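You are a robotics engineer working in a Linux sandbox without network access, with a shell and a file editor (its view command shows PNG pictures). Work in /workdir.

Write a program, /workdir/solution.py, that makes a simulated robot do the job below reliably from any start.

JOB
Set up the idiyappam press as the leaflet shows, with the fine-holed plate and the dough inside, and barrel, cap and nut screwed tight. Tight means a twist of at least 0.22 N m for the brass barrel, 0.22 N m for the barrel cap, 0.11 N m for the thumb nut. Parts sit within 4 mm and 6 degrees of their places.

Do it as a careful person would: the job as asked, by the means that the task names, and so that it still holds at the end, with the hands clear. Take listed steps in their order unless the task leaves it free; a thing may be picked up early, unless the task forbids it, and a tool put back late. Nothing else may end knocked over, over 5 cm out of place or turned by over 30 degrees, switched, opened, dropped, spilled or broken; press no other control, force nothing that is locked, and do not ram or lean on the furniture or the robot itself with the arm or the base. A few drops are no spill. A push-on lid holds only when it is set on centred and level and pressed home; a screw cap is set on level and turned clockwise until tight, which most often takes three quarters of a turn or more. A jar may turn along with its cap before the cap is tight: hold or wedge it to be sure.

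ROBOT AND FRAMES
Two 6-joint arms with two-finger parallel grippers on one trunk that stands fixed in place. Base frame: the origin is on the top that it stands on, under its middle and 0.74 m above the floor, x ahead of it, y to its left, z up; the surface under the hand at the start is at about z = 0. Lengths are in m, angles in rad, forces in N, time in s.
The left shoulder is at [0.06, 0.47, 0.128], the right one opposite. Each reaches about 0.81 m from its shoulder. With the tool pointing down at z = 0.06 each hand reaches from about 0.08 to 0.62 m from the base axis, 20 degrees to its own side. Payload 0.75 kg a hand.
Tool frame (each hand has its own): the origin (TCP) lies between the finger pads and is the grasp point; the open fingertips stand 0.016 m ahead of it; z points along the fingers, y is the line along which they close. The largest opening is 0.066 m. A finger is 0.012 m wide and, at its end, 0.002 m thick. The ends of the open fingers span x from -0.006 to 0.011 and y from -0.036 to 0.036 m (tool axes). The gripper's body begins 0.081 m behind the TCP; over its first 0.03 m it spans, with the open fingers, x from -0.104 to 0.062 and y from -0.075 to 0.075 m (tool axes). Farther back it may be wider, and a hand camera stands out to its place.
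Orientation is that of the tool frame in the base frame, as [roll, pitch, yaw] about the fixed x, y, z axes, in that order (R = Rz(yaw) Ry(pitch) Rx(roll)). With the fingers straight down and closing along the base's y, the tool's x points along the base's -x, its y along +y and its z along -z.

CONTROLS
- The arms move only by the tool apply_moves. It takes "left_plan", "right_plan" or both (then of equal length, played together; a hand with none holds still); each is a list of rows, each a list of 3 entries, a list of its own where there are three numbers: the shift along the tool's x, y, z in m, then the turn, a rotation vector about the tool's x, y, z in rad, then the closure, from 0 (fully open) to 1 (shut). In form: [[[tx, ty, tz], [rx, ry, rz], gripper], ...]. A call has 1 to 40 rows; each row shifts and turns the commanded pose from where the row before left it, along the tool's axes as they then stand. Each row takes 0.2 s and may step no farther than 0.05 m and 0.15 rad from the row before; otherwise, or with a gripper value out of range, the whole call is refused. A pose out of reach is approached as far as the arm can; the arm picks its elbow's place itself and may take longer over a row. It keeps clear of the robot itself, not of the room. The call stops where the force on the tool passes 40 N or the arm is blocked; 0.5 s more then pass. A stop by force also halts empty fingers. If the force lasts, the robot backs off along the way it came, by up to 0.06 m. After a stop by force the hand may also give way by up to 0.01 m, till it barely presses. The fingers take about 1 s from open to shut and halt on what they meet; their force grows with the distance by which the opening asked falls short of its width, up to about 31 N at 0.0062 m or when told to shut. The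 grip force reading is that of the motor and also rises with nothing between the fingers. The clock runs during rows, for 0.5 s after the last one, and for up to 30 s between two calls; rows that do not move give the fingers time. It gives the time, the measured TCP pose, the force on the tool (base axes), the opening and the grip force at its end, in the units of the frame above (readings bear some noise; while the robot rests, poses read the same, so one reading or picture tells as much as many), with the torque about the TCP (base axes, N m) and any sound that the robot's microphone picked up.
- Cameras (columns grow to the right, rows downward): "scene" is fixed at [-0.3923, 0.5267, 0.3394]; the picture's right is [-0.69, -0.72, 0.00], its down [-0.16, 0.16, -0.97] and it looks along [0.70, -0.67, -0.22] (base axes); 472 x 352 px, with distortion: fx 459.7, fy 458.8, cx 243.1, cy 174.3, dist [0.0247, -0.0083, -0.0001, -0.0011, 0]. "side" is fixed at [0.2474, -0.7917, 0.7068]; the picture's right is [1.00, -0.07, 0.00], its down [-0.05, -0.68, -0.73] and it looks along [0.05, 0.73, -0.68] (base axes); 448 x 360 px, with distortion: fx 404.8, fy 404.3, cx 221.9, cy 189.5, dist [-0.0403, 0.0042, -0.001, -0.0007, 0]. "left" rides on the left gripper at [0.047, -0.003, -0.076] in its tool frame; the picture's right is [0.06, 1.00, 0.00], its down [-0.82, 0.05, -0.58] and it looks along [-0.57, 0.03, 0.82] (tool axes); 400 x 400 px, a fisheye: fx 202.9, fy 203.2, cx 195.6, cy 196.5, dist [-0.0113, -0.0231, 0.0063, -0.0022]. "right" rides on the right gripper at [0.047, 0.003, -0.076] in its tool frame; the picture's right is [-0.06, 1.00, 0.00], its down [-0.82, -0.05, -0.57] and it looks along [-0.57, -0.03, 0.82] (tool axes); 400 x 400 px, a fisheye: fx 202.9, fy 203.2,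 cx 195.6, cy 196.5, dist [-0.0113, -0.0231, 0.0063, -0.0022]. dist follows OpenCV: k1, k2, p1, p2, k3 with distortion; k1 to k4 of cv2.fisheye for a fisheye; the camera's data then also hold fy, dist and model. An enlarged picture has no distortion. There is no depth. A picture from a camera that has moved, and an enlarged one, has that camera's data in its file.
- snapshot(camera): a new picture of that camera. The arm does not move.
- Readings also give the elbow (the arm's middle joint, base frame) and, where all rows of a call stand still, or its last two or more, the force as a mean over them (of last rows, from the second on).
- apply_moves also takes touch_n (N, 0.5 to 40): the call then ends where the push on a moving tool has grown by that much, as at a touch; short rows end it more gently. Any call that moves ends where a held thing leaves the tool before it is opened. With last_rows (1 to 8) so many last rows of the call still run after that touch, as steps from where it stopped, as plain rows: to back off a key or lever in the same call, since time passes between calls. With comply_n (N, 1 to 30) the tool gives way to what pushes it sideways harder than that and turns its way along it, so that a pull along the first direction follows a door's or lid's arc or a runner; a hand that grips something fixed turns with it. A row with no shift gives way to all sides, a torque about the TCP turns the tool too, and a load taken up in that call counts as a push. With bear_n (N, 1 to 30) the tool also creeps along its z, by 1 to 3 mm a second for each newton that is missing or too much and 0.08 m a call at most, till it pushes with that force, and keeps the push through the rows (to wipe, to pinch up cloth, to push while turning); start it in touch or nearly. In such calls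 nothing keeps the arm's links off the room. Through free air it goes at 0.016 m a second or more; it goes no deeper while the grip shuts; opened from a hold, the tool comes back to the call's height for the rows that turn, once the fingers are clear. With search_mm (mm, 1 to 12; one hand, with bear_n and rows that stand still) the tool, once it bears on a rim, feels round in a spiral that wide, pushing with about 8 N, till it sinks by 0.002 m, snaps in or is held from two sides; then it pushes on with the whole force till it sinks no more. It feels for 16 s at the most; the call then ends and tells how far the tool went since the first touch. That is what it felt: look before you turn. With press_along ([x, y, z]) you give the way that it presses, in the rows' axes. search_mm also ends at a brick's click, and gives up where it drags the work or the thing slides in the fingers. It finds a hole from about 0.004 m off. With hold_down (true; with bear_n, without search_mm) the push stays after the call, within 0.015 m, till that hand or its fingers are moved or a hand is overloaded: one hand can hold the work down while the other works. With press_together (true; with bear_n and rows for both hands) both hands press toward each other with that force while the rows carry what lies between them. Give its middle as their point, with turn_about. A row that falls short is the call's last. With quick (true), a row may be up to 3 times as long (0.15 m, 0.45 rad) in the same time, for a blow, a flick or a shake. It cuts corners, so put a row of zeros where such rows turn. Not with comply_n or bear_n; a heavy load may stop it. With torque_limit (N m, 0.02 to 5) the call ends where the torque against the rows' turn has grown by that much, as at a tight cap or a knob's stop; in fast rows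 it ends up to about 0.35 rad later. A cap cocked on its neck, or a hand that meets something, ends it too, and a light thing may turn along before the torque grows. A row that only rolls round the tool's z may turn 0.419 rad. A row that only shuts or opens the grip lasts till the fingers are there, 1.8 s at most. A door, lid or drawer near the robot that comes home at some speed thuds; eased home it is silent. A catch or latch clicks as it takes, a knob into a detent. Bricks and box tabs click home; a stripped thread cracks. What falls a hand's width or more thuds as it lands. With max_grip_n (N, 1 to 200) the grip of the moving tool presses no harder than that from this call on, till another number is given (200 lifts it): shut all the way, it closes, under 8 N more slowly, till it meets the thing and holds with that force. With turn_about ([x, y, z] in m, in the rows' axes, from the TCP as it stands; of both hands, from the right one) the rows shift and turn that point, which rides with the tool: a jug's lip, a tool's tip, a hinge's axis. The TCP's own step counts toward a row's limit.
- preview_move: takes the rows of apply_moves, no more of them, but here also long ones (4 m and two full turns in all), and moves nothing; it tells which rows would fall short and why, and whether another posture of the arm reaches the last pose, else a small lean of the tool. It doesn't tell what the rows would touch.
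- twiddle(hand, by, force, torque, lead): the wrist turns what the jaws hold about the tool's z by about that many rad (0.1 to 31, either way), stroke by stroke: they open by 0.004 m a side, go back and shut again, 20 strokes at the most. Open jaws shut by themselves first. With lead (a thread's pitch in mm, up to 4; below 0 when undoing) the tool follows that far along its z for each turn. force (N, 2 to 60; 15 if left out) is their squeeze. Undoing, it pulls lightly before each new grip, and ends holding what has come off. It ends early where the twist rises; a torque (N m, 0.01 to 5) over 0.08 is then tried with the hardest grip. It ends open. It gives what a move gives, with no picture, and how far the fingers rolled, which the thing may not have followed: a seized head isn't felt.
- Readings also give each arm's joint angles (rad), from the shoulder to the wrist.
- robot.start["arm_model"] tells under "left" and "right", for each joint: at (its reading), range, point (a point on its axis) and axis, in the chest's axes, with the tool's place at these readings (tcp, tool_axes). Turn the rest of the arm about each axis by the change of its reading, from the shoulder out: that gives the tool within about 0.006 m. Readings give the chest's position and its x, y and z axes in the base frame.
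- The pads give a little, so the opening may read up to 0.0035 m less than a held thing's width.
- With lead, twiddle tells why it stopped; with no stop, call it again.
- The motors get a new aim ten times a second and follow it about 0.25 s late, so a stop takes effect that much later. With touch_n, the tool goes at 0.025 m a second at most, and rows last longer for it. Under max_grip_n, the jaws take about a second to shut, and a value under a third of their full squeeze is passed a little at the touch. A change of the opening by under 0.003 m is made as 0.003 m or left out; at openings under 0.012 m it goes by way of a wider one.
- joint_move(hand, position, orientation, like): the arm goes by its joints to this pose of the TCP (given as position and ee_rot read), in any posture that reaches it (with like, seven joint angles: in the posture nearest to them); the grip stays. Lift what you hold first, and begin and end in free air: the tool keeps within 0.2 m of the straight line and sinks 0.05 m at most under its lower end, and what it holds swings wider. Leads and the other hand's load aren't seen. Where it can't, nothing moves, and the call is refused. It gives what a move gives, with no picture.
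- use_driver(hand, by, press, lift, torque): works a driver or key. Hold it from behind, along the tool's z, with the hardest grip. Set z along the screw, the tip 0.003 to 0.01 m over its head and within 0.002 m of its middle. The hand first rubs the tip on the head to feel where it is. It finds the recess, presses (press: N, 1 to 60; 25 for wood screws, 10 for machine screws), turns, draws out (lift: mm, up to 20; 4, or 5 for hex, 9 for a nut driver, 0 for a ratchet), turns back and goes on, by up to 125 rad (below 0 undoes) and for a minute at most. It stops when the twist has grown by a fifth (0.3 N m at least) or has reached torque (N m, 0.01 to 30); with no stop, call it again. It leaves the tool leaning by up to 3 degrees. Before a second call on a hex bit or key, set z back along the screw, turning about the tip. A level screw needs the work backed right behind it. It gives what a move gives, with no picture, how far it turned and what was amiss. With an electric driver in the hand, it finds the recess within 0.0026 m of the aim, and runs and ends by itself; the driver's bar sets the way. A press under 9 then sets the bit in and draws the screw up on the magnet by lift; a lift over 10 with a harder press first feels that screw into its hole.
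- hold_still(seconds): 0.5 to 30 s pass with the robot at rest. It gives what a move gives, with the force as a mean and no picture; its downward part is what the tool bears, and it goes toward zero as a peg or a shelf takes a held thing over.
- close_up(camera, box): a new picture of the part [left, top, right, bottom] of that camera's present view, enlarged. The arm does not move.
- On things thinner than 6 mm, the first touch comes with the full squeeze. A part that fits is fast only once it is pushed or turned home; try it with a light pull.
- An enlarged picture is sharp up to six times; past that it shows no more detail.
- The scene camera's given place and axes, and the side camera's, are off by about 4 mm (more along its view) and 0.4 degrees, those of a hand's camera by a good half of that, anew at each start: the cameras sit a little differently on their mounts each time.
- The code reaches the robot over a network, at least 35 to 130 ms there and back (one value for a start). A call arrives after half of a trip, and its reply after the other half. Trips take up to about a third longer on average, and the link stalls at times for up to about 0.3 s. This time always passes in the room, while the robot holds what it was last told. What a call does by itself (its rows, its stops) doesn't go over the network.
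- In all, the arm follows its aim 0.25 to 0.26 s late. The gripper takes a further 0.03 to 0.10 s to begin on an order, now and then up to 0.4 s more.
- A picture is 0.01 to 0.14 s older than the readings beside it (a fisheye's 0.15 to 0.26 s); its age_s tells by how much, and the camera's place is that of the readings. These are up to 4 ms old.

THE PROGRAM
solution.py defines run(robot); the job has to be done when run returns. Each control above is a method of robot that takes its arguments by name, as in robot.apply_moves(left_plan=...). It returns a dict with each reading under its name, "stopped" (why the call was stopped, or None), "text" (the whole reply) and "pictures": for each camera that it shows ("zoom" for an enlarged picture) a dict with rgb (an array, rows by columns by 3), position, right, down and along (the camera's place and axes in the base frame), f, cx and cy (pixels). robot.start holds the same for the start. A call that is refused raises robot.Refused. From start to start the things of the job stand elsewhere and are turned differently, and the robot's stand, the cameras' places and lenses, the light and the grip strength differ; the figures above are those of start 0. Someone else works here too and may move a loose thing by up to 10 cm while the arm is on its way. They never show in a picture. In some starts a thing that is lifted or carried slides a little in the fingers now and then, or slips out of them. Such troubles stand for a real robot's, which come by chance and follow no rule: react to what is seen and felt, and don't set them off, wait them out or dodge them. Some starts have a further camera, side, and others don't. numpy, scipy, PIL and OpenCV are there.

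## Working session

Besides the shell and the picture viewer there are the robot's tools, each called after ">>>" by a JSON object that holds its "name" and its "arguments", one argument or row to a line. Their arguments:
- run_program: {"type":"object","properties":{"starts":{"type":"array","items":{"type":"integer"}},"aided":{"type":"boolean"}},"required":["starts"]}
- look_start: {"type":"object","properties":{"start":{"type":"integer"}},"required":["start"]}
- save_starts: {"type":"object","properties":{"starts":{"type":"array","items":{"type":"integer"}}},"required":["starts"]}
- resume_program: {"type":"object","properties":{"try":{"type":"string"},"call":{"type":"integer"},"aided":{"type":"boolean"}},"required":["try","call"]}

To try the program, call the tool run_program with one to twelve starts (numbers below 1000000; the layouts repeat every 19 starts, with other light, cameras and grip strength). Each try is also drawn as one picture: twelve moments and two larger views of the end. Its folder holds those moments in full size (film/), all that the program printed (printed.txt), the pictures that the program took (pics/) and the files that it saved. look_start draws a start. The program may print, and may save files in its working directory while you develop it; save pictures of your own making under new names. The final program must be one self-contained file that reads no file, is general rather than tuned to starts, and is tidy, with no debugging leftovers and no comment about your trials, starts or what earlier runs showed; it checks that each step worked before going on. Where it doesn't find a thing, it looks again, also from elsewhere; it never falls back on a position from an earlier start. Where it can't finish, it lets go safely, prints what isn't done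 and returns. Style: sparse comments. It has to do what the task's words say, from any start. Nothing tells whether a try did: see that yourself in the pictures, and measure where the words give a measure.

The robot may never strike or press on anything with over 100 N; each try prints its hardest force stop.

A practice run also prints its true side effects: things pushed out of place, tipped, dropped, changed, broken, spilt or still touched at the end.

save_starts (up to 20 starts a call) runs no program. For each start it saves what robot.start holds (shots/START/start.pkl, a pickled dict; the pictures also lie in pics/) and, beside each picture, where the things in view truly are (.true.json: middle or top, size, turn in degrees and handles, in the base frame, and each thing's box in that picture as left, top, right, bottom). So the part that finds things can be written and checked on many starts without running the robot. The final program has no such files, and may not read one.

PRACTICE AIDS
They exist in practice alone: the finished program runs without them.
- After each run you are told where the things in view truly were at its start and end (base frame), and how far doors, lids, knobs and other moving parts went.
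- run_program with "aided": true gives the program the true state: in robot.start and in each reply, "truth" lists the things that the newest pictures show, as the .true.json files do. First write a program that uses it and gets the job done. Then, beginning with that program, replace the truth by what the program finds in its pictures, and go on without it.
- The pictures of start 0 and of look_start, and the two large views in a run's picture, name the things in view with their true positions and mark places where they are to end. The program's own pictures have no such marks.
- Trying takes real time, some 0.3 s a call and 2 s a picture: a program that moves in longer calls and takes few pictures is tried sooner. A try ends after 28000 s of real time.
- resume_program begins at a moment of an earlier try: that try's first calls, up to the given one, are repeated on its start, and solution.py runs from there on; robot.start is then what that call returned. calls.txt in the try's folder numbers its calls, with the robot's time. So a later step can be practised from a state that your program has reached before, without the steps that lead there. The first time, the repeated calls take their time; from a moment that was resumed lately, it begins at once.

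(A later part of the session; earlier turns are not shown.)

```bash
cd /workdir; cat src/c_things.py src/d_view.py
```

```text
# ---------------------------------------------------------------- things

RING = Lathe([(62, 1), (80, 1), (80, 9, 0.5), (78, 11, 0.5), (62, 11)])
HEAD = Lathe([(19, 51), (36, 51), (36, 60), (27.5, 60, 0.2), (27.5, 71, 0.6), (26.5, 72, 0.6), (24.6, 72), (24.6, 68),
              (19, 68)])
LEGS = [rod(rot_z(a) @ upper, rot_z(a) @ lower, 4.9) for a in around(3) + np.pi / 2
        for upper, lower in (((37, 0, 53), (61, 0, 43.5)), ((68, 0, 32), (71, 0, 12)))]
PLATE = Lathe([(0, 0), (22, 0), (23, 1), (23, 7), (22, 8), (0, 8)])
BARREL = Lathe([(29, 0), (31.5, 0), (31.5, 19), (29.5, 21), (24.5, 21, 0.5), (24.5, 79), (23.5, 80, 0.6),
                (22, 80, 0.6), (21, 79), (21, 16.6), (29, 16.6)])
DOUGH = Lathe([(0, 0), (16.1, 0), (19.35, 3), (19.35, 42), (16.1, 45), (0, 45)])
DISC = Lathe([(0, 0), (19.4, 0), (20.35, 0.9), (20.35, 8.65), (6, 11.8), (0, 11.8)])
STEM = [Lathe([(0, 11.8), (6, 11.8, 0), (6, 78), (0, 78)]), Block((-3.48, -3.48, 78), (3.48, 3.48, 91.9)),
        Lathe([(0, 91.9), (2.97, 91.9, 0), (2.97, 103.5, 0.5), (2, 105), (0, 105)])]
CAP = Lathe([(26, 0), (28.5, 0), (28.5, 15.5), (27, 17), (12, 17, 0.5), (12, 23), (11, 24), (6.6, 24), (6.6, 14),
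             (26, 14)])
HANDLE = Block((-69.7, -11.9, 0.2), (69.7, 11.9, 15.8), hole=8.3)
NUT = Lathe([(0, 0), (14.05, 0), (14.05, 12), (11, 16.1, 0.3), (0, 19)])
BOARD = Block((-117.5, -30, 0), (117.5, 30, 12))
SAUCER = Lathe([(0, 0), (30, 0, 0), (48, 9.5, 0.5), (47.5, 11), (30, 4.5, 0.3), (0, 4.5)])
SHEET = Block((-210, 0, 0), (210, 2, 326)), pose((0, -0.0965, 0), rot_x(-35.7 * DEG))
OPENING, FINGER_REACH = 0.066, 0.016
FINGER_END = np.array([(-2 * MM, 0, FINGER_REACH), (9 * MM, 0, FINGER_REACH)])
SAUCER_FLOOR, PEG_TOP, PEGS = 4.5 * MM, 22 * MM, (0, -0.08, 0.08)


class Thing:
    """A thing on the table; patch is the part of it that has its colour, period its symmetry about its axis."""

    def __init__(self, name, colour, patch, others=(), period=0.0, grain=9):
        self.name, self.colour, self.period = name, colour, period
        self.patch, self.shape = Shape(*patch, grain=grain), Shape(*patch, *others, grain=grain)
        self.rests = [np.eye(4)]
        self.T = None

    def add_rests(self, *tilts):
        for tilt in tilts:
            T = pose(R=rot_y(tilt * DEG))
            middle = apply(T, self.shape.middle)
            self.rests.append(shifted(T, -np.r_[middle[:2], apply(T, self.shape.points)[:, 2].min()]))

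    def centre(self, T=None):
        return apply(self.T if T is None else T, self.shape.middle)


class Part(Thing):
    """A thing that is handled; it ends `seat` above the table.

    It is gripped across `width` at `height` on its axis, with the fingertips down to `tips`, and put on with
    the hand leaning by `slant` degrees at the most.
    """

    def __init__(self, name, colour, patch, others=(), *, seat, width, height, tips, slant=0, squeeze=200,
                 rim=0, torque=0.0, period=0.0, tilts=()):
        super().__init__(name, colour, patch, others, period)
        self.seat, self.width, self.height, self.tips = seat * MM, width * MM, height * MM, tips * MM
        self.slant, self.squeeze, self.rim, self.torque = slant * DEG, squeeze, rim * MM, torque
        self.opening = min(OPENING, self.width + 22 * MM)
        self.length = self.shape.points[:, 2].max()
        self.add_rests(*tilts)

    def grip(self, turn, tilt):
        """The tool's pose in the part's frame."""
        height, depth = self.height, FINGER_REACH - (self.height - self.tips)
        if abs(tilt) > 40 * DEG:
            height, depth = min(height, 0.56 * self.length), min(depth + 2 * MM, 11 * MM)
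        beside = 3 * MM if tilt or not self.torque else 0
        return spin(turn) @ pose(height * UP, rot_y(np.pi + tilt)) @ pose((-beside, 0, -depth))

    def drop(self, G):
        """How far above its seat the part has to be let go, for the fingers to stay off the rim round it."""
        tips = apply(G, FINGER_END)[:, 2].min()
        return max(self.rim + 1.5 * MM - tips - self.seat, 0)


class Kit:
    """Everything on the table. The parts are listed in the order in which they go on."""

    def __init__(self):
        self.stand = Part("stand", "brass", [HEAD, *LEGS], [RING], seat=0, width=55, height=67.5, tips=62.5,
                          slant=30, period=2 * np.pi / 3)
        self.plate = Part("fine-holed plate", "brass", [PLATE], seat=68, width=46, height=6, tips=3.5, slant=15,
                          rim=72)
        self.barrel = Part("barrel", "brass", [BARREL], seat=60, width=49, height=65, tips=55, slant=75,
                           torque=0.22, tilts=(96.9, 180))
        self.dough = Part("dough", "bright", [DOUGH], seat=76, width=38.7, height=36, tips=30, slant=30, squeeze=4,
                          rim=140, tilts=(90,))
        self.plunger = Part("plunger", "brass", [DISC], STEM, seat=121, width=12, height=66, tips=58, slant=30,
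                            period=np.pi / 2, tilts=(100.5,))
        self.cap = Part("cap", "brass", [CAP], seat=126, width=57, height=11.5, tips=7, torque=0.22, tilts=(90, 180))
        self.handle = Part("handle", "wood", [HANDLE], seat=199, width=24, height=9, tips=4, slant=30, period=np.pi)
        self.nut = Part("nut", "brass", [NUT], seat=215, width=28.4, height=8, tips=3.5, torque=0.11, tilts=(90, 180))
        self.parts = [self.plate, self.barrel, self.dough, self.plunger, self.cap, self.handle, self.nut]
        self.leaflet = Thing("leaflet", "pale", [SHEET], grain=16)
        self.rest = Thing("plate rest", "warm", [BOARD], period=np.pi)
        self.saucer = Thing("saucer", "bright", [SAUCER])
        self.dish = Thing("dough on its saucer", "bright", [SAUCER, (DOUGH, pose(SAUCER_FLOOR * UP))])
        self.spares = [Thing("spare plate", "brass", [PLATE]) for _ in range(2)]
        self.things = [self.stand, *self.parts, self.leaflet, self.rest, self.saucer, *self.spares]


# ---------------------------------------------------------------- pictures

# Convex pieces of the finger on the +y side, y counted from its pad.
FINGER = [np.array(piece) * MM for piece in (
    [(8.5, 0, 16), (-1.3, 0, 16), (8.5, 2, 16), (-1.3, 2, 16), (19.5, 6, -37), (19.5, 25, -37), (-27, 7, -55)],
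    [(22, 7, -40), (26, 7, -50), (26, 32, -50), (24, 32, -60), (24, 7, -60), (20, 32, -37), (-27, 7, -55),
     (-13, 6, -71), (10, 32, -71)])]
FINGERTIP = np.array([(-10.6, 2.46, -10), (-1.29, -0.15, 15.62), (8.52, -0.06, 15.87), (8.37, 1.53, 16.29),
                      (13.7, 12.9, -10)])
FINE = (3, 2, 1.4, 1, 0.8)
WIDE = (12, 8, 5, *FINE)


class View:
    """A hand camera's picture, with the arm's joint angles and opening at that time."""

    def __init__(self, picture, arm):
        self.rgb, self.arm, self.q, self.width = picture["rgb"], arm, arm.q, arm.width
        self.size = np.array(self.rgb.shape[1::-1])
        self.focal = np.array([picture["f"], picture.get("fy", picture["f"])])
        self.middle = np.array([picture["cx"], picture["cy"]])
        self.fisheye = np.array(picture["dist"]) if picture.get("model") == "fisheye" else None
        lab = cv2.cvtColor(self.rgb.astype(np.float32) / 255, cv2.COLOR_RGB2Lab)
        self.lab = cv2.GaussianBlur(lab, (0, 0), 0.7)
        self.gx, self.gy = cv2.Scharr(self.lab, -1, 1, 0) / 32, cv2.Scharr(self.lab, -1, 0, 1) / 32
        self.place()
        hue, saturation, value = cv2.split(cv2.cvtColor(self.rgb.astype(np.float32) / 255, cv2.COLOR_RGB2HSV))
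        warm = (saturation > 0.45) & (value > 0.1) & (hue > 5) & (hue < 65)
        light = self.lab[..., 0]
        table = np.percentile(light[self.free], 40) if self.free.any() else 0
        nearby = cv2.medianBlur(light.astype(np.uint8), min(int(self.focal[0] / 4) * 2 + 1, 255))
        self.colours = {"brass": warm & (hue > 30), "wood": warm & (hue <= 30), "warm": warm,
                        "pale": (light > table + 14) & (saturation < 0.3),
                        "bright": (light > np.maximum(nearby + 4, table + 9)) & (saturation < 0.3)}

    def place(self):
        """Sets the camera's pose and the mask of usable pixels from the arm's present calibration."""
        self.tool = self.arm.tool_at(self.q)
        self.T = self.tool @ self.arm.mount
        self.eye = self.T[:3, 3]
        free = np.ones(self.rgb.shape[:2], np.uint8)
        for piece, side in itertools.product(FINGER, (-1, 1)):
            corners = (piece + [0, self.width / 2, 0]) * [1, side, 1]
            uv = self.project(apply(self.tool, corners))
            cv2.fillConvexPoly(free, cv2.convexHull(np.clip(uv, -3e4, 3e4).astype(np.int32)), 0)
        free = cv2.erode(free, np.ones((3, 3), np.uint8), iterations=int(2 + self.focal[0] / 100))
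        self.free = free > 0
        if self.fisheye is not None:
            rows, columns = np.indices(free.shape)
            self.free &= (np.hypot(columns - self.middle[0], rows - self.middle[1]) < 205) & (rows < 340)

    def project(self, P):
        P = (P - self.eye) @ self.T[:3, :3]
        if self.fisheye is None:
            return P[:, :2] / np.maximum(P[:, 2:], MM) * self.focal + self.middle
        r = np.hypot(P[:, 0], P[:, 1]) + 1e-12
        angle = np.minimum(np.arctan2(r, P[:, 2]), 1.5)
        bent = angle * np.polyval(np.r_[self.fisheye[::-1], 1], angle ** 2)
        return P[:, :2] * (bent / r)[:, None] * self.focal + self.middle

    def rays(self, uv):
        xy = (uv - self.middle) / self.focal
        if self.fisheye is not None:
            xy = cv2.fisheye.undistortPoints(xy[None], np.eye(3), self.fisheye)[0]
        return unit(np.c_[xy, np.ones(len(xy))]) @ self.T[:3, :3].T

    def at_height(self, uv, z):
        rays = self.rays(np.reshape(uv, (-1, 2)))
        return self.eye + rays * (z - self.eye[2]) / np.minimum(rays[:, 2:], -1e-3)

    def sample(self, mask, uv):
        inside = ((uv > 3) & (uv < self.size - 4)).all(1)
        u, v = np.where(inside[:, None], uv, 0).round().astype(int).T
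        return inside & mask[v, u]

    def edges_near(self, P, tangents, reach):
        """For each point, the offsets and strengths of the picture's edges that run along its tangent."""
        uv = self.project(P)
        along = unit(self.project(P + tangents * 1e-4) - uv)
        across = along[:, ::-1] * [1, -1]
        d = np.arange(-reach, reach + 0.1, 0.5)
        gx = gy = 0
        for k in (-1.2, 0, 1.2):
            where = (uv[:, None] + d[:, None] * across[:, None] + k * along[:, None]).astype(np.float32)
            gx = gx + cv2.remap(self.gx, where, None, cv2.INTER_CUBIC) / 3
            gy = gy + cv2.remap(self.gy, where, None, cv2.INTER_CUBIC) / 3
        slope, stray = (norm(gx * e[:, 0, None, None] + gy * e[:, 1, None, None], axis=2) for e in (across, along))
        a, b, c = slope[:, :-2], slope[:, 1:-1], slope[:, 2:]
        peak = np.where((b > a) & (b >= c) & (b > 2 * stray[:, 1:-1]), b, 0)
        offset = d[1:-1] + 0.25 * (a - c) / np.minimum(a - 2 * b + c, -1e-6)
        best = np.argsort(-peak, 1)[:, :4]
        peak = np.take_along_axis(peak, best, 1)
        return uv, across, np.take_along_axis(offset, best, 1), peak ** 2 / (peak ** 2 + 4)

    def visible_edges(self, shape, T, hiders):
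        step = 5 * norm(apply(T, shape.middle) - self.eye) / self.focal[0]
        X, tangents, normals, weights = shape.edges(apply(inverse(T), self.eye), step)
        P = apply(T, X + 0.15 * MM * normals)
        seen = self.sample(self.free, self.project(P))
        for other, S in [(shape, T), *hiders]:
            seen[seen] = other.hit(S, P[seen], self.eye - P[seen]) > 1
        return X[seen], tangents[seen], weights[seen]


class Fit:
    """Moves a shape till its edges lie on those in the views.

    spread is how far it may stray from the guess, in shifts and turns along the given axes.
    """

    def __init__(self, views, shape, guess, spread, hiders=(), blurs=FINE, axes=np.eye(3)):
        self.T, self.quality = guess, 0.0
        root = np.kron(np.eye(2), axes) / spread
        prior = root @ root.T
        for blur in blurs:
            found = [edges for edges in (self.edges(view, shape, hiders, blur) for view in views) if edges]
            if not found:
                self.quality = 0.0
                return
            J, weights, offsets, strengths = (np.concatenate(column) for column in zip(*found))
            step, back = np.zeros(6), gap(guess, self.T)
            for _ in range(8):
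                vote = strengths * np.exp(-0.5 * ((offsets - (J @ step)[:, None]) / blur) ** 2)
                total = vote.sum(1)
                trust = weights * total / (total + 0.15)
                weighted = J * trust[:, None] / blur ** 2
                self.information = J.T @ weighted
                wanted = (vote * offsets).sum(1) / (total + 1e-9)
                step = np.linalg.solve(self.information + prior, weighted.T @ wanted + prior @ back)
            self.T, self.quality = nudge(self.T, step), trust.sum() / weights.sum()

    def edges(self, view, shape, hiders, blur):
        """How the shape's visible edge points move across the picture with its pose, and the edges near them."""
        X, tangents, weights = view.visible_edges(shape, self.T, hiders)
        if len(X) < 6:
            return None
        P = apply(self.T, X)
        uv, across, offsets, strengths = view.edges_near(P, tangents @ self.T[:3, :3].T, int(2.5 * blur + 2))
        G = np.stack([((view.project(P + e * 1e-5) - uv) * across).sum(1) / 1e-5 for e in np.eye(3)], 1)
        return np.c_[G, np.cross(P - self.T[:3, 3], G)], weights, offsets, strengths


def best_fit(views, shape, guess, spread, hiders=(), axes=np.eye(3), good=0.7):
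    """Fits from the guess and from poses round it, till one fit is good."""
    steps = np.kron(np.eye(2), axes) * spread
    loosest = [steps[:, i] for i in np.argsort(-norm(steps, axis=0) * ([1] * 3 + [shape.radius] * 2 + [0]))[:3]]
    tries = [(0, FINE), (0, WIDE[2:]), (0, WIDE)] + [(k * d, WIDE[1:]) for d in loosest for k in (-0.6, 0.6)]
    best = None
    for step, blurs in tries:
        fit = Fit(views, shape, nudge(guess, step + np.zeros(6)), spread, hiders, blurs, axes)
        if best is None or fit.quality > best.quality:
            best = fit
        if best.quality > good:
            break
    return best
```

```bash
cd /workdir; cat src/e_arm.py src/f_room.py
```

```text
# ---------------------------------------------------------------- arms

UPPER_ARM, FOREARM, HAND, ELBOW_BEND = 0.3059, 0.300, 0.1997, 0.196
JOINT_LOW = np.array([-1.3, -1.75, 0.45, -2.98, 0.15, -2.98])
JOINT_HIGH = np.array([1.322, 1.17, 3.0, 2.98, 2.16, 2.98])
SLACK = np.array([0.025, 0.05, 0.2, 0.12, 0.12, 0.12])
DOWN = rot_y(np.pi)


def camera_pose(picture):
    axes = np.array([picture["right"], picture["down"], picture["along"]]).T
    return pose(picture["position"], Rotation.from_matrix(axes).as_matrix())


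class Arm:
    """One arm. Joint angles are as read; tool poses are true ones, by way of the calibration."""

    def __init__(self, robot, side):
        self.robot, self.side, self.sign = robot, side, 1 if side == "right" else -1
        self.shoulder = np.array([0.06, -0.47 * self.sign, 0.128])
        self.offsets = np.zeros(6)
        self.aim = None
        self.lead, self.trim = np.zeros(6), np.zeros(6)
        self.closure, self.load, self.in_hand = 0.0, None, None
        self.note(robot.start)
        self.lens = robot.start["pictures"][side]
        self.mount = self.seen_mount = inverse(self.tool) @ camera_pose(self.lens)

    def chain(self, q):
        """Elbow, wrist and tool pose at the joint angles q."""
        base = rot_z(self.sign * q[0])
        fore = base @ rot_y(q[1] + q[2])
        elbow = self.shoulder + UPPER_ARM * (base @ rot_y(q[1] + ELBOW_BEND))[:, 2]
        wrist = elbow + FOREARM * fore[:, 2]
        R = fore @ rot_z(self.sign * q[3]) @ rot_y(q[4]) @ rot_z(self.sign * q[5])
        return elbow, wrist, pose(wrist + HAND * R[:, 2], R)

    def angles(self, T):
        w = T[:3, 3] - HAND * T[:3, 2] - self.shoulder
        c = np.clip((w @ w - UPPER_ARM ** 2 - FOREARM ** 2) / (2 * UPPER_ARM * FOREARM), -1, 1)
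        bend = np.arccos(c)
        rise = np.arctan2(np.hypot(w[0], w[1]), w[2]) - np.arctan2(FOREARM * np.sin(bend), UPPER_ARM + FOREARM * c)
        M = (rot_z(heading(w)) @ rot_y(rise + bend)).T @ T[:3, :3]
        return np.array([self.sign * heading(w), rise - ELBOW_BEND, bend + ELBOW_BEND,
                         self.sign * heading(M[:, 2]), lean(M), self.sign * np.arctan2(M[2, 1], -M[2, 0])])

    def tool_at(self, q):
        return self.chain(q + self.offsets)[2]

    def reach(self, T, slack=1.0):
        """The joint angles for the tool pose T, or None."""
        q = self.angles(T) - self.offsets
        return q if ((q > JOINT_LOW + slack * SLACK) & (q < JOINT_HIGH - slack * SLACK)).all() else None

    def note(self, reply):
        self.reply = reply
        R = Rotation.from_euler("xyz", reply[self.side + "_ee_rot"]).as_matrix()
        self.q = self.angles(pose(reply[self.side + "_position"], R))
        self.tool = self.tool_at(self.q)
        self.width = reply[self.side + "_gripper_width"]
        if self.load:
            self.load.T = self.tool @ self.in_hand

    def pull(self, q):
        """How far the command has to lie beyond q to make up for sag and friction."""
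        fore = FOREARM * np.sin(q[1] + q[2])
        span = fore + UPPER_ARM * np.sin(q[1] + ELBOW_BEND)
        sag = np.array([0, -38 * span, -27 * fore, 0, 0, 0])
        friction = np.array([2.5, 3 + 22 * abs(span), 5.2, 2.5, 2.8, 2])
        return (sag + friction * self.lead) * 1e-3 + self.trim

    def take_aim(self):
        """Puts the commanded pose, unknown after a stop or a press, where the arm stands."""
        self.lead = np.zeros(6)
        q = self.q + self.pull(self.q)
        self.aim = self.chain(q)[2]
        self.note(self.robot.joint_move(
            hand=self.side, position=self.aim[:3, 3].tolist(), like=np.insert(q, 2, 0).tolist(),
            orientation=Rotation.from_matrix(self.aim[:3, :3]).as_euler("xyz").tolist()))

    def play(self, steps, **options):
        """Plays steps in the tool's frame; tells whether the call was stopped."""
        rows = [[S[:3, 3].tolist(), rot_log(S[:3, :3]).tolist(), self.closure] for S in steps]
        for i in range(0, len(rows), 40):
            self.note(self.robot.apply_moves(**{self.side + "_plan": rows[i:i + 40]}, **options))
            if self.reply["stopped"] or "out of reach" in self.reply["text"]:
                self.aim = None
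                return True
        if "bear_n" in options:
            self.aim = None
        return False

    def follow(self, path, rest=0, free=True):
        if self.aim is None:
            self.take_aim()
        steps, last = [], self.q
        for q in path:
            self.lead = np.clip(self.lead + (q - last) / 0.002, -1, 1)
            last = q
            for aim in line(self.aim, self.chain(q + self.pull(q))[2], 0.048):
                steps.append(inverse(self.aim) @ aim)
                self.aim = aim
        if self.play(steps + [np.eye(4)] * rest):
            raise Trouble(f"the {self.side} arm was stopped on its way")
        if free:
            self.trim += 0.3 * np.clip(last - self.q, -0.02, 0.02)

    def slide(self, T, step=0.015, **options):
        """Moves the tool straight to T."""
        path = [self.reach(S, 0) for S in line(self.tool, T, step)]
        if any(q is None for q in path) or np.abs(np.diff([self.q] + path, axis=0)).max() > 0.6:
            raise Trouble(f"the {self.side} arm cannot go straight to its place")
        self.follow(path, **options)

    def settle(self, T, within, tries=6):
        """Moves to T and corrects till the tool is that near to it, sideways."""
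        for _ in range(tries):
            self.slide(T)
            miss = gap(T, self.tool)
            if norm(miss[:3] * [1, 1, 0.5]) < within:
                break

    def open_to(self, width, rest=0):
        self.closure = float(np.clip(1 - width / OPENING, 0, 1))
        self.play([np.eye(4)] * (1 + rest))

    def shut(self, force):
        self.closure = 1.0
        self.play([np.eye(4)] * 3, max_grip_n=force)

    def snapshot(self):
        return View(self.robot.snapshot(camera=self.side)["pictures"][self.side], self)

    def close_up(self, points, border):
        """An enlarged picture of the points and a border round them."""
        whole = View(self.lens, self)
        uv = whole.project(points)
        border = border * whole.focal[0] / norm(points.mean(0) - whole.eye)
        low = np.clip(uv.min(0) - border, 0, whole.size - 30)
        high = np.clip(uv.max(0) + border, low + 30, whole.size)
        reply = self.robot.close_up(camera=self.side, box=[int(v) for v in (*low, *high)])
        return View(reply["pictures"]["zoom"], self)


# ---------------------------------------------------------------- keeping clear

FINGER_BOXES = np.array([[(-7, 0, 6), (12, 4, 15)], [(-15, 0, -12), (15, 10, 6)], [(-27, 1, -35), (21, 19, -12)],
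                         [(-38, 4, -81), (29, 34, -35)]]) * MM
BODY_BOXES = np.array([[(-110, -80, -115), (66, 80, -77)], [(-125, -80, -165), (66, 80, -115)],
                       [(30, -25, -95), (72, 25, -60)]]) * MM
BODY_CORNERS = np.array([c for box in BODY_BOXES for c in itertools.product(*box.T)])
BODY_POINTS = Shape(*(Block(*box / MM) for box in BODY_BOXES), grain=30).points
POST = Shape(rod((0, 0, 0), (0, 0, 50), 52), rod((0, 0, 50), (0, 0, 110), 38), rod((0, 0, 100), (-190, 0, 600), 22),
             grain=18).points
PEDESTAL = Shape(rod((0, 0, 0), (0, 0, 15), 105), rod((0, 0, 15), (0, 0, 90), 68), grain=22).points
LINK_RADIUS = 0.045


def box_distance(P, boxes):
    if not len(P):
        return 1.0
    outside = np.maximum(np.maximum(boxes[:, 0] - P[:, None], P[:, None] - boxes[:, 1]), 0)
    return np.sqrt((outside ** 2).sum(2).min())


def link_distance(P, a, b):
    t = np.clip((P - a) @ (b - a) / ((b - a) @ (b - a)), 0, 1)
    return norm(P - a - t[:, None] * (b - a), axis=1).min() - LINK_RADIUS


def arm_points(arm):
    elbow, wrist, T = arm.chain(arm.q)
    joints = [arm.shoulder, elbow, wrist, backed(T, 0.16)[:3, 3]]
    links = [rod(a / MM, b / MM, LINK_RADIUS / MM) for a, b in zip(joints, joints[1:])]
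    fingers = [(c + [0, arm.width / 2, 0]) * [1, side, 1] for c in FINGER for side in (-1, 1)]
    return np.r_[Shape(*links, grain=35).points, apply(arm.tool, np.concatenate([BODY_POINTS, *fingers]))]


class Room:
    """What one arm has to keep clear of."""

    def __init__(self, arm, others, things, wall):
        self.arm, self.wall = arm, wall
        robot = [POST, *map(arm_points, others)] + [PEDESTAL + arm.shoulder * [1, side, 0] for side in (-1, 1)]
        self.points = np.concatenate(robot + [apply(thing.T, thing.shape.points) for thing in things])

    def hand_gap(self, T, width):
        P = (self.points - T[:3, 3]) @ T[:3, :3]
        P = P[(np.abs(P - [-0.025, 0, -0.07]) < [0.14, 0.125, 0.135]).all(1)]
        beside = np.c_[P[:, 0], np.abs(P[:, 1]) - width / 2, P[:, 2]]
        body = apply(T, BODY_CORNERS)
        lowest = apply(T, np.concatenate(FINGER) * [1, 0, 1])[:, 2].min() - abs(T[2, 1]) * (width / 2 + 3 * MM)
        return min(box_distance(P, BODY_BOXES), box_distance(beside, FINGER_BOXES), lowest + 2 * MM,
                   body[:, 2].min(), self.wall - body[:, 0].max(), 0.04)

    def load_gap(self, shape, T):
        P = (self.points - T[:3, 3]) @ T[:3, :3]
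        P = P[norm(P - shape.middle, axis=1) < shape.radius + 0.04]
        return min(shape.tree.query(P)[0].min(initial=1) - 2 * MM, 0.04)

    def gap(self, q, width, in_hand=None):
        """The least distance from the arm at q, and what it carries, to anything else."""
        elbow, wrist, _ = self.arm.chain(q)
        T = self.arm.tool_at(q)
        least = min(self.hand_gap(T, width), link_distance(self.points, elbow, wrist),
                    link_distance(self.points, wrist, backed(T, 0.16)[:3, 3]))
        if in_hand is not None:
            shape, S = self.arm.load.shape, T @ in_hand
            least = min(least, self.load_gap(shape, S), apply(S, shape.points)[:, 2].min())
        return least

    def raised(self, q, height):
        """A posture like q with the tool at least that high, drawn in toward the shoulder where it has to be."""
        T = self.arm.tool_at(q)
        inward = unit((self.arm.shoulder - T[:3, 3]) * [1, 1, 0])
        for pull_in in (0, 0.03, 0.07, 0.12):
            higher = self.arm.reach(shifted(T, max(height - T[2, 3], 0) * UP + pull_in * inward), 0.3)
            if higher is not None and np.abs(higher - q).max() < 1.2:
                return higher
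        return q

    def spaced(self, corners, step):
        path = []
        for a, b in zip(corners, corners[1:]):
            middle = self.arm.chain((a + b) / 2)[2]
            d = np.abs(gap(self.arm.chain(a)[2], middle)) + np.abs(gap(self.arm.chain(b)[2], middle))
            n = int(max(norm(d[:3]) / step, norm(d[3:]) / 0.11, np.abs(b - a).max() / 0.14)) + 1
            if np.abs(b - a).max() > 1e-6:
                path += [a + (b - a) * k / n for k in range(1, n + 1)]
        return path or [corners[-1]]

    def route(self, goal):
        """The clearest of some ways to the posture goal."""
        arm = self.arm
        start, measure = arm.q, lambda q: self.gap(q, arm.width, arm.in_hand)
        ends = min(measure(start), measure(goal))
        ways = [[start, goal]]
        for height in (0.1, 0.14, 0.18, 0.22, 0.26, 0.3):
            ways.append([start, self.raised(start, height), self.raised(goal, height), goal])
        for a, b in [way[1:3] for way in ways[3::2]]:
            drawn_in = [np.r_[q[0], -0.35, 1.75, 0, 1.74, q[5]] for q in (a, b)]
            ways += [[start, a, drawn_in[0], b, goal], [start, a, drawn_in[1], b, goal],
                     [start, a, *drawn_in, b, goal]]
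        best, best_gap = None, min(0.006, 0.5 * ends)
        for way in ways:
            path = self.spaced(way, 0.03 if arm.load else 0.04)
            least = 1.0
            for q in self.spaced(way, 0.015):
                near_end = min(np.abs(q - start).max(), np.abs(q - goal).max())
                least = min(least, measure(q) + max(0.02 - ends, 0) * max(1 - near_end / 0.12, 0))
                if least <= best_gap:
                    break
            else:
                best, best_gap = path, least
                if least > 0.018:
                    break
        if best is None:
            raise Trouble(f"there is no clear way for the {arm.side} arm")
        return best
```

```bash
cd /workdir; cat src/g_find.py src/h_cell.py
```

```text
# ---------------------------------------------------------------- finding things

ON_TABLE = [0.01, 0.01, 0.0001, 0.002, 0.002, 0.3]
NEAR_BY = [0.008, 0.008, 0.003, 0.015, 0.015, 0.3]
ROUGHLY = [0.02, 0.02, 0.02, 0.1, 0.1, 0.3]


def overlap(view, thing, T):
    """How well the thing at T covers its colour in the view (None if out of sight), and a better T."""
    pieces = [view.project(apply(T, P)) for P in thing.patch.pieces]
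    uv, middle = np.concatenate(pieces), apply(T, thing.patch.middle)
    if view.sample(view.free, uv).mean() < 0.55:
        return None, T
    pad = int(0.012 * view.focal[0] / norm(middle - view.eye)) + 1
    low, high = np.clip(uv.min(0) - pad, 0, None).astype(int), np.clip(uv.max(0) + pad, 0, view.size).astype(int)
    window = np.s_[low[1]:high[1], low[0]:high[0]]
    free = view.free[window]
    drawn = np.zeros(free.shape, np.uint8)
    for piece in pieces:
        cv2.fillConvexPoly(drawn, cv2.convexHull(np.clip((piece - low) * 8, -3e4, 3e4).astype(np.int32)), 1, shift=3)
    seen = view.colours[thing.colour][window] & free & (cv2.dilate(drawn, np.ones((2 * pad + 1,) * 2)) > 0)
    drawn = (drawn > 0) & free
    if not seen.any() or not drawn.any():
        return 0.0, T
    step = (np.argwhere(seen).mean(0) - np.argwhere(drawn).mean(0))[::-1]
    shift = view.at_height(view.project(middle[None]) + step, middle[2])[0] - middle
    return (seen & drawn).sum() / (seen | drawn).sum(), shifted(T, shift)


def match(views, thing, T):
    scores = [s for s in (overlap(view, thing, T)[0] for view in views) if s is not None]
    return sum(scores) / (len(scores) + 0.2)


def turned(thing, T, angle):
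    middle = pose(thing.centre(T))
    return middle @ spin(angle) @ inverse(middle) @ T


def matched(thing, T, like):
    """T turned about its own axis, as far as the thing's symmetry allows, to be most like another pose."""
    turn = heading(like[:3, 0] @ T[:3, :3])
    return T @ spin(turn - wrap(turn, thing.period) if thing.period else turn)


def is_round(thing, T):
    return not thing.period and abs(T[2, 2]) > 0.99


def align(view, thing, T):
    """T shifted and turned on the table to cover the thing's colour."""
    for angle in (0.2, 0.1, 0.05):
        options = [T] if is_round(thing, T) else [turned(thing, T, a) for a in (0, -angle, angle)]
        T = max((overlap(view, thing, S) for S in options), key=lambda result: result[0] or 0)[1]
    return T


def blobs(view, colour):
    """Middles and areas of the patches of a colour; thin ones are left out of the bright."""
    mask = (view.colours[colour] & view.free).astype(np.uint8)
    kernel = np.ones((1 + 2 * int(view.focal[0] / 100),) * 2, np.uint8)
    mask = cv2.morphologyEx(mask, cv2.MORPH_OPEN if colour == "bright" else cv2.MORPH_CLOSE, kernel)
    _, _, stats, middles = cv2.connectedComponentsWithStats(mask)
    return [(uv, area) for uv, area in zip(middles[1:], stats[1:, 4]) if area > 25]


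def guesses(view, thing, allowed):
    for (uv, area), rest in itertools.product(blobs(view, thing.colour), thing.rests):
        middle = apply(rest, thing.patch.middle)
        spot = view.at_height(uv, middle[2])[0]
        extent = np.sqrt(area) * norm(spot - view.eye) / view.focal[0]
        if allowed(spot) and 0.35 < extent / thing.patch.radius < 3:
            period = thing.period if thing.period and rest[2, 2] > 0.99 else 2 * np.pi
            angles = [0] if is_round(thing, rest) else np.arange(0, period - 0.01, 0.45)
            options = [pose(spot) @ spin(a) @ pose(-middle) @ rest for a in angles]
            scored = sorted(((overlap(view, thing, T)[0] or 0, i) for i, T in enumerate(options)), reverse=True)
            yield from (align(view, thing, options[i]) for score, i in scored[:2] if score > 0.25)


def alike(thing, A, B):
    turn = abs(wrap(heading(A[:, 0]) - heading(B[:, 0]), thing.period or 2 * np.pi))
    return norm(A[:3, 3] - B[:3, 3]) < 0.008 and A[:3, 2] @ B[:3, 2] > 0.95 and (turn < 0.3 or is_round(thing, A))


def candidates(views, thing, allowed, hiders=(), spread=ON_TABLE):
    """The likeliest poses of the thing, best first, each with a score of colour and edges."""
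    scored = [(match(views, thing, T), T) for view in views for T in guesses(view, thing, allowed)]
    distinct = []
    for score, T in sorted(scored, key=lambda item: -item[0]):
        if score > 0.25 and len(distinct) < 5 and not any(alike(thing, T, S) for S in distinct):
            distinct.append(T)
    found = []
    for T in distinct:
        near = sorted(views, key=lambda view: -(overlap(view, thing, T)[0] or 0))[:4]
        blurs = WIDE[4 - min(int(near[0].focal[0] / 100), 4):]
        fit = Fit(near, thing.shape, T, spread, hiders, blurs)
        found.append(((match(views, thing, fit.T) + fit.quality) / 2, fit.T))
    return sorted(found, key=lambda item: -item[0])


def find_leaflet(views, leaflet):
    """The pose at which the sheet is pale and what lies round its lower part is not, or None."""
    face = [(x, 0, z) for x in np.linspace(-0.195, 0.195, 7) for z in (0.015, 0.06, 0.14)]
    sides = [(x, 0, z) for x in (-0.235, 0.235) for z in (0.01, 0.03, 0.06, 0.09)]
    front = [(x, -0.115, 0) for x in np.linspace(-0.2, 0.2, 7)]
    points = np.r_[apply(SHEET[1], face + sides), front]
    sign = np.r_[np.ones(len(face)), np.full(len(sides) + len(front), -1.4)]
    places = [pose((x, y, 0), rot_z(a)) for x in np.arange(0.36, 0.85, 0.018) for y in np.arange(-0.45, 0.45, 0.025)
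              for a in np.arange(-2.0, -1.1, 0.08)]
    P, seen, pale = np.concatenate([apply(T, points) for T in places]), 0.3, 0
    for view in views:
        uv = view.project(P)
        free = view.sample(view.free, uv)
        seen, pale = seen + free, pale + free * (view.sample(view.colours["pale"], uv) - 0.5)
    scores = (pale / seen).reshape(len(places), -1) @ sign / len(sign)
    if scores.max() > 0.2:
        return Fit(views, leaflet.shape, places[scores.argmax()], ON_TABLE, blurs=(5, 3, 2, 1)).T
    return None


def hole_count(view, T):
    """How many separate holes show in the face of a plate at T."""
    x, y = np.mgrid[-0.02:0.02:160j, -0.02:0.02:160j]
    top = 8 * MM if T[:3, 2] @ (view.eye - T[:3, 3]) > 0 else 0
    uv = view.project(apply(T, np.c_[x.ravel(), y.ravel(), np.full(x.size, top)]))
    face = cv2.remap(view.lab[..., 0], uv.reshape(160, 160, 2).astype(np.float32), None, cv2.INTER_LINEAR)
    ground = cv2.morphologyEx(face, cv2.MORPH_CLOSE, np.ones((15, 15)))
    dark = (face < 0.86 * ground) & (np.hypot(x, y) < 0.02)
    areas = cv2.connectedComponentsWithStats(dark.astype(np.uint8))[2][1:, 4]
    return int(((areas > 6) & (areas < 150)).sum())


def calibrate_mount(arm):
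    """Finds where the camera sits on the hand from the open fingertips."""
    tips = Shape(*(Wire((FINGERTIP + [0, arm.width / 2 / MM, 0]) * [1, side, 1]) for side in (-1, 1)))
    view = arm.close_up(apply(arm.tool, tips.points), 0.006)
    view.free[:] = True
    spread = [0.003] * 3 + [0.002] * 3
    fits = [Fit([view], tips, arm.tool @ pose((x, y, 0)), spread, blurs=WIDE)
            for x, y in itertools.product((-0.003, 0, 0.003), repeat=2)]
    best = max(fits, key=lambda fit: fit.quality)
    if best.quality > 0.6:
        arm.mount = arm.seen_mount = inverse(best.T) @ view.T
    return best.quality > 0.6


def calibrate_joints(arms, sights, stand):
    """Fits the arms' joint offsets to sights (view, fit) of the stand; gives its pose and each sight's miss."""
    spread = np.tile([0.02, 0.006, 0.006, 0.045, 0.02, 0.05] + [0.0004] * 3 + [0.003] * 3, len(arms))
    floor = np.diag([0.0003 ** 2] * 3 + [0.002 ** 2] * 3)
    weights = [np.linalg.inv(np.linalg.cholesky(4 * np.linalg.inv(fit.information + np.eye(6)) + floor))
               for _, fit in sights]
    seen = [inverse(view.T) @ fit.T for view, fit in sights]

    def settle(x):
        for arm, y in zip(arms, x[3:].reshape(-1, 12)):
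            arm.offsets, arm.mount = y[:6], nudge(arm.seen_mount, y[6:])
        T = pose((x[0], x[1], 0), rot_z(x[2]))
        return T, [gap(view.arm.tool_at(view.q) @ view.arm.mount @ S, T) for (view, _), S in zip(sights, seen)]

    def residuals(x):
        return np.concatenate([W @ miss for W, miss in zip(weights, settle(x)[1])] + [x[3:] / spread])

    start = np.r_[stand[:2, 3], heading(stand[:, 0]), np.concatenate([np.r_[a.offsets, np.zeros(6)] for a in arms])]
    T, misses = settle(least_squares(residuals, start, loss="soft_l1", x_scale=0.01).x)
    for arm in arms:
        arm.note(arm.reply)
    return T, norm(np.array(misses)[:, :3], axis=1)


# ---------------------------------------------------------------- the work place

SURVEY = [(0.38, 0.38, 0), (0.32, 0.12, 0), (0.19, 0.1, np.pi), (0.2, 0.3, np.pi)]
SECOND_SURVEY = [(0.17, 0.2, 0), (0.3, 0.56, 0), (0.42, 0.2, 0), (0.3, 0.2, np.pi), (0.1, 0.22, -2.4),
                 (0.26, 0.55, np.pi)]
SURE = 0.48


class Cell:
    """The two arms and what is known of the things round them."""

    def __init__(self, robot):
        self.kit = Kit()
        self.arms = [Arm(robot, "left"), Arm(robot, "right")]
        self.fitted = []

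    def other(self, arm):
        return self.arms[arm is self.arms[0]]

    def known(self, *without):
        return [thing for thing in self.kit.things if thing.T is not None and thing not in without]

    def hiders(self, *without):
        return [(thing.shape, thing.T) for thing in self.known(*without)]

    def room(self, arm, *without, alone=False):
        wall = 0.6 if self.kit.leaflet.T is None else self.kit.leaflet.T[0, 3] + 0.085
        return Room(arm, [] if alone else [self.other(arm)], self.known(arm.load, *without), wall)

    def travel(self, arm, T):
        q = arm.reach(T, 0)
        if q is None:
            raise Trouble(f"the {arm.side} arm does not reach its place")
        arm.follow(self.room(arm).route(q), rest=2)

    def park(self, arm):
        T = pose((0.3, -0.5 * arm.sign, 0.25), DOWN)
        if norm(gap(T, arm.tool)[:3]) > 0.02:
            self.travel(arm, T)

    def survey(self, spots):
        views = []
        for arm in self.arms:
            self.park(self.other(arm))
            for x, y, yaw in spots:
                try:
                    self.travel(arm, pose((x, -y * arm.sign, 0.25), rot_z(-yaw * arm.sign) @ DOWN))
                    views.append(arm.snapshot())
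                except Trouble:
                    continue
        return views

    def is_vacant(self, spot, thing):
        """Whether a patch of colour at the spot can be this thing, and not the leaflet or one already found."""
        if spot[0] < -0.09 or abs(spot[1]) > 0.66:
            return False
        if self.kit.leaflet.T is not None:
            x, y, _ = apply(inverse(self.kit.leaflet.T), spot)
            if y > 0.1 or (abs(x) < 0.23 and y > -0.1):
                return False
        others = self.known(thing, self.kit.leaflet, self.kit.saucer)
        return all(other.shape.tree.query(apply(inverse(other.T), spot))[0] > 0.012
                   and norm(spot[:2] - other.centre()[:2]) > 0.02 for other in others)

    def find(self, views, thing):
        found = candidates(views, thing, lambda spot: self.is_vacant(spot, thing), self.hiders(thing))
        thing.T = found[0][1] if found and found[0][0] > SURE else None
        return thing.T is not None

    def viewpoints(self, arm, count):
        """Postures, as unlike each other as may be, from which the stand is in full view."""
        middle, room, pool = self.kit.stand.centre(), self.room(arm), []
        for tilt, turn, roll, distance in itertools.product((0, 0.35, 0.7), np.arange(-2, 3) * 0.6, around(8),
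                                                            (0.17, 0.22)):
            R = rot_z(heading(middle - arm.shoulder) + turn) @ rot_y(np.pi - tilt) @ rot_z(roll)
            T = pose(middle, R) @ pose((-0.045, 0, -distance))
            q = arm.reach(T)
            if q is not None and T[2, 3] > 0.16 and T[0, 3] > 0.12 and room.gap(q, OPENING) > 0.035:
                pool.append(q)
        scaled = np.array(pool) * [2, 2, 2, 1.5, 1.5, 0.5]
        chosen = [0]
        while len(chosen) < count:
            chosen.append(np.min([norm(scaled - scaled[i], axis=1) for i in chosen], 0).argmax())
        return sorted((pool[i] for i in chosen), key=lambda q: q[5])

    def sight_stand(self, arm, border):
        stand = self.kit.stand
        view = arm.close_up(apply(stand.T, stand.shape.points), border)
        fit = Fit([view], stand.shape, stand.T, ROUGHLY, blurs=WIDE)
        if fit.quality < 0.6:
            for _, T in candidates([view], stand, lambda spot: True, spread=ROUGHLY)[:1]:
                fit = Fit([view], stand.shape, matched(stand, T, stand.T), ROUGHLY, blurs=WIDE)
        return (view, fit) if fit.quality > 0.5 else None

    def calibrate(self):
        """Learns the arms' joint offsets by looking at the stand from many postures; tells whether they agree."""
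        stand, sights, misses = self.kit.stand, [], []
        for arm in self.arms[::-1]:
            self.park(self.other(arm))
            for i, q in enumerate(self.viewpoints(arm, 8)):
                try:
                    arm.follow(self.room(arm).route(q), rest=2)
                except Trouble:
                    continue
                sight = self.sight_stand(arm, 0.04 if i < 3 else 0.015)
                if sight:
                    sights.append(sight)
                    stand.T, misses = calibrate_joints(self.arms, sights, stand.T)
        counts = [sum(view.arm is arm and miss < 2 * MM for (view, _), miss in zip(sights, misses))
                  for arm in self.arms]
        return min(counts) >= 6

    def locate_loose(self, views):
        kit = self.kit
        for thing in (kit.rest, kit.barrel, kit.cap, kit.plunger, kit.nut, kit.handle):
            if thing.T is None:
                self.find(views, thing)
        if kit.dough.T is None and self.find(views, kit.dish):
            kit.saucer.T, kit.dough.T = kit.dish.T, shifted(kit.dish.T, SAUCER_FLOOR * UP)
        if kit.rest.T is not None and kit.plate.T is None:
            for plate, x in zip([kit.plate, *kit.spares], PEGS):
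                plate.T = Fit(views, plate.shape, kit.rest.T @ pose((x, 0, PEG_TOP)), ON_TABLE, blurs=(3, 2, 1)).T

    def prepare(self):
        kit = self.kit
        for arm in self.arms:
            self.park(arm)
            arm.open_to(OPENING, rest=1)
            calibrate_mount(arm)
        views = self.survey(SURVEY)
        kit.leaflet.T = find_leaflet(views, kit.leaflet)
        kit.stand.T = max((c for view in views for c in candidates([view], kit.stand, lambda spot: self.is_vacant(spot, kit.stand))),
                          key=lambda c: c[0])[1]
        print("calibrated", self.calibrate())
        for view in views:
            view.place()
        kit.leaflet.T = find_leaflet(views, kit.leaflet)
        self.locate_loose(views)
```

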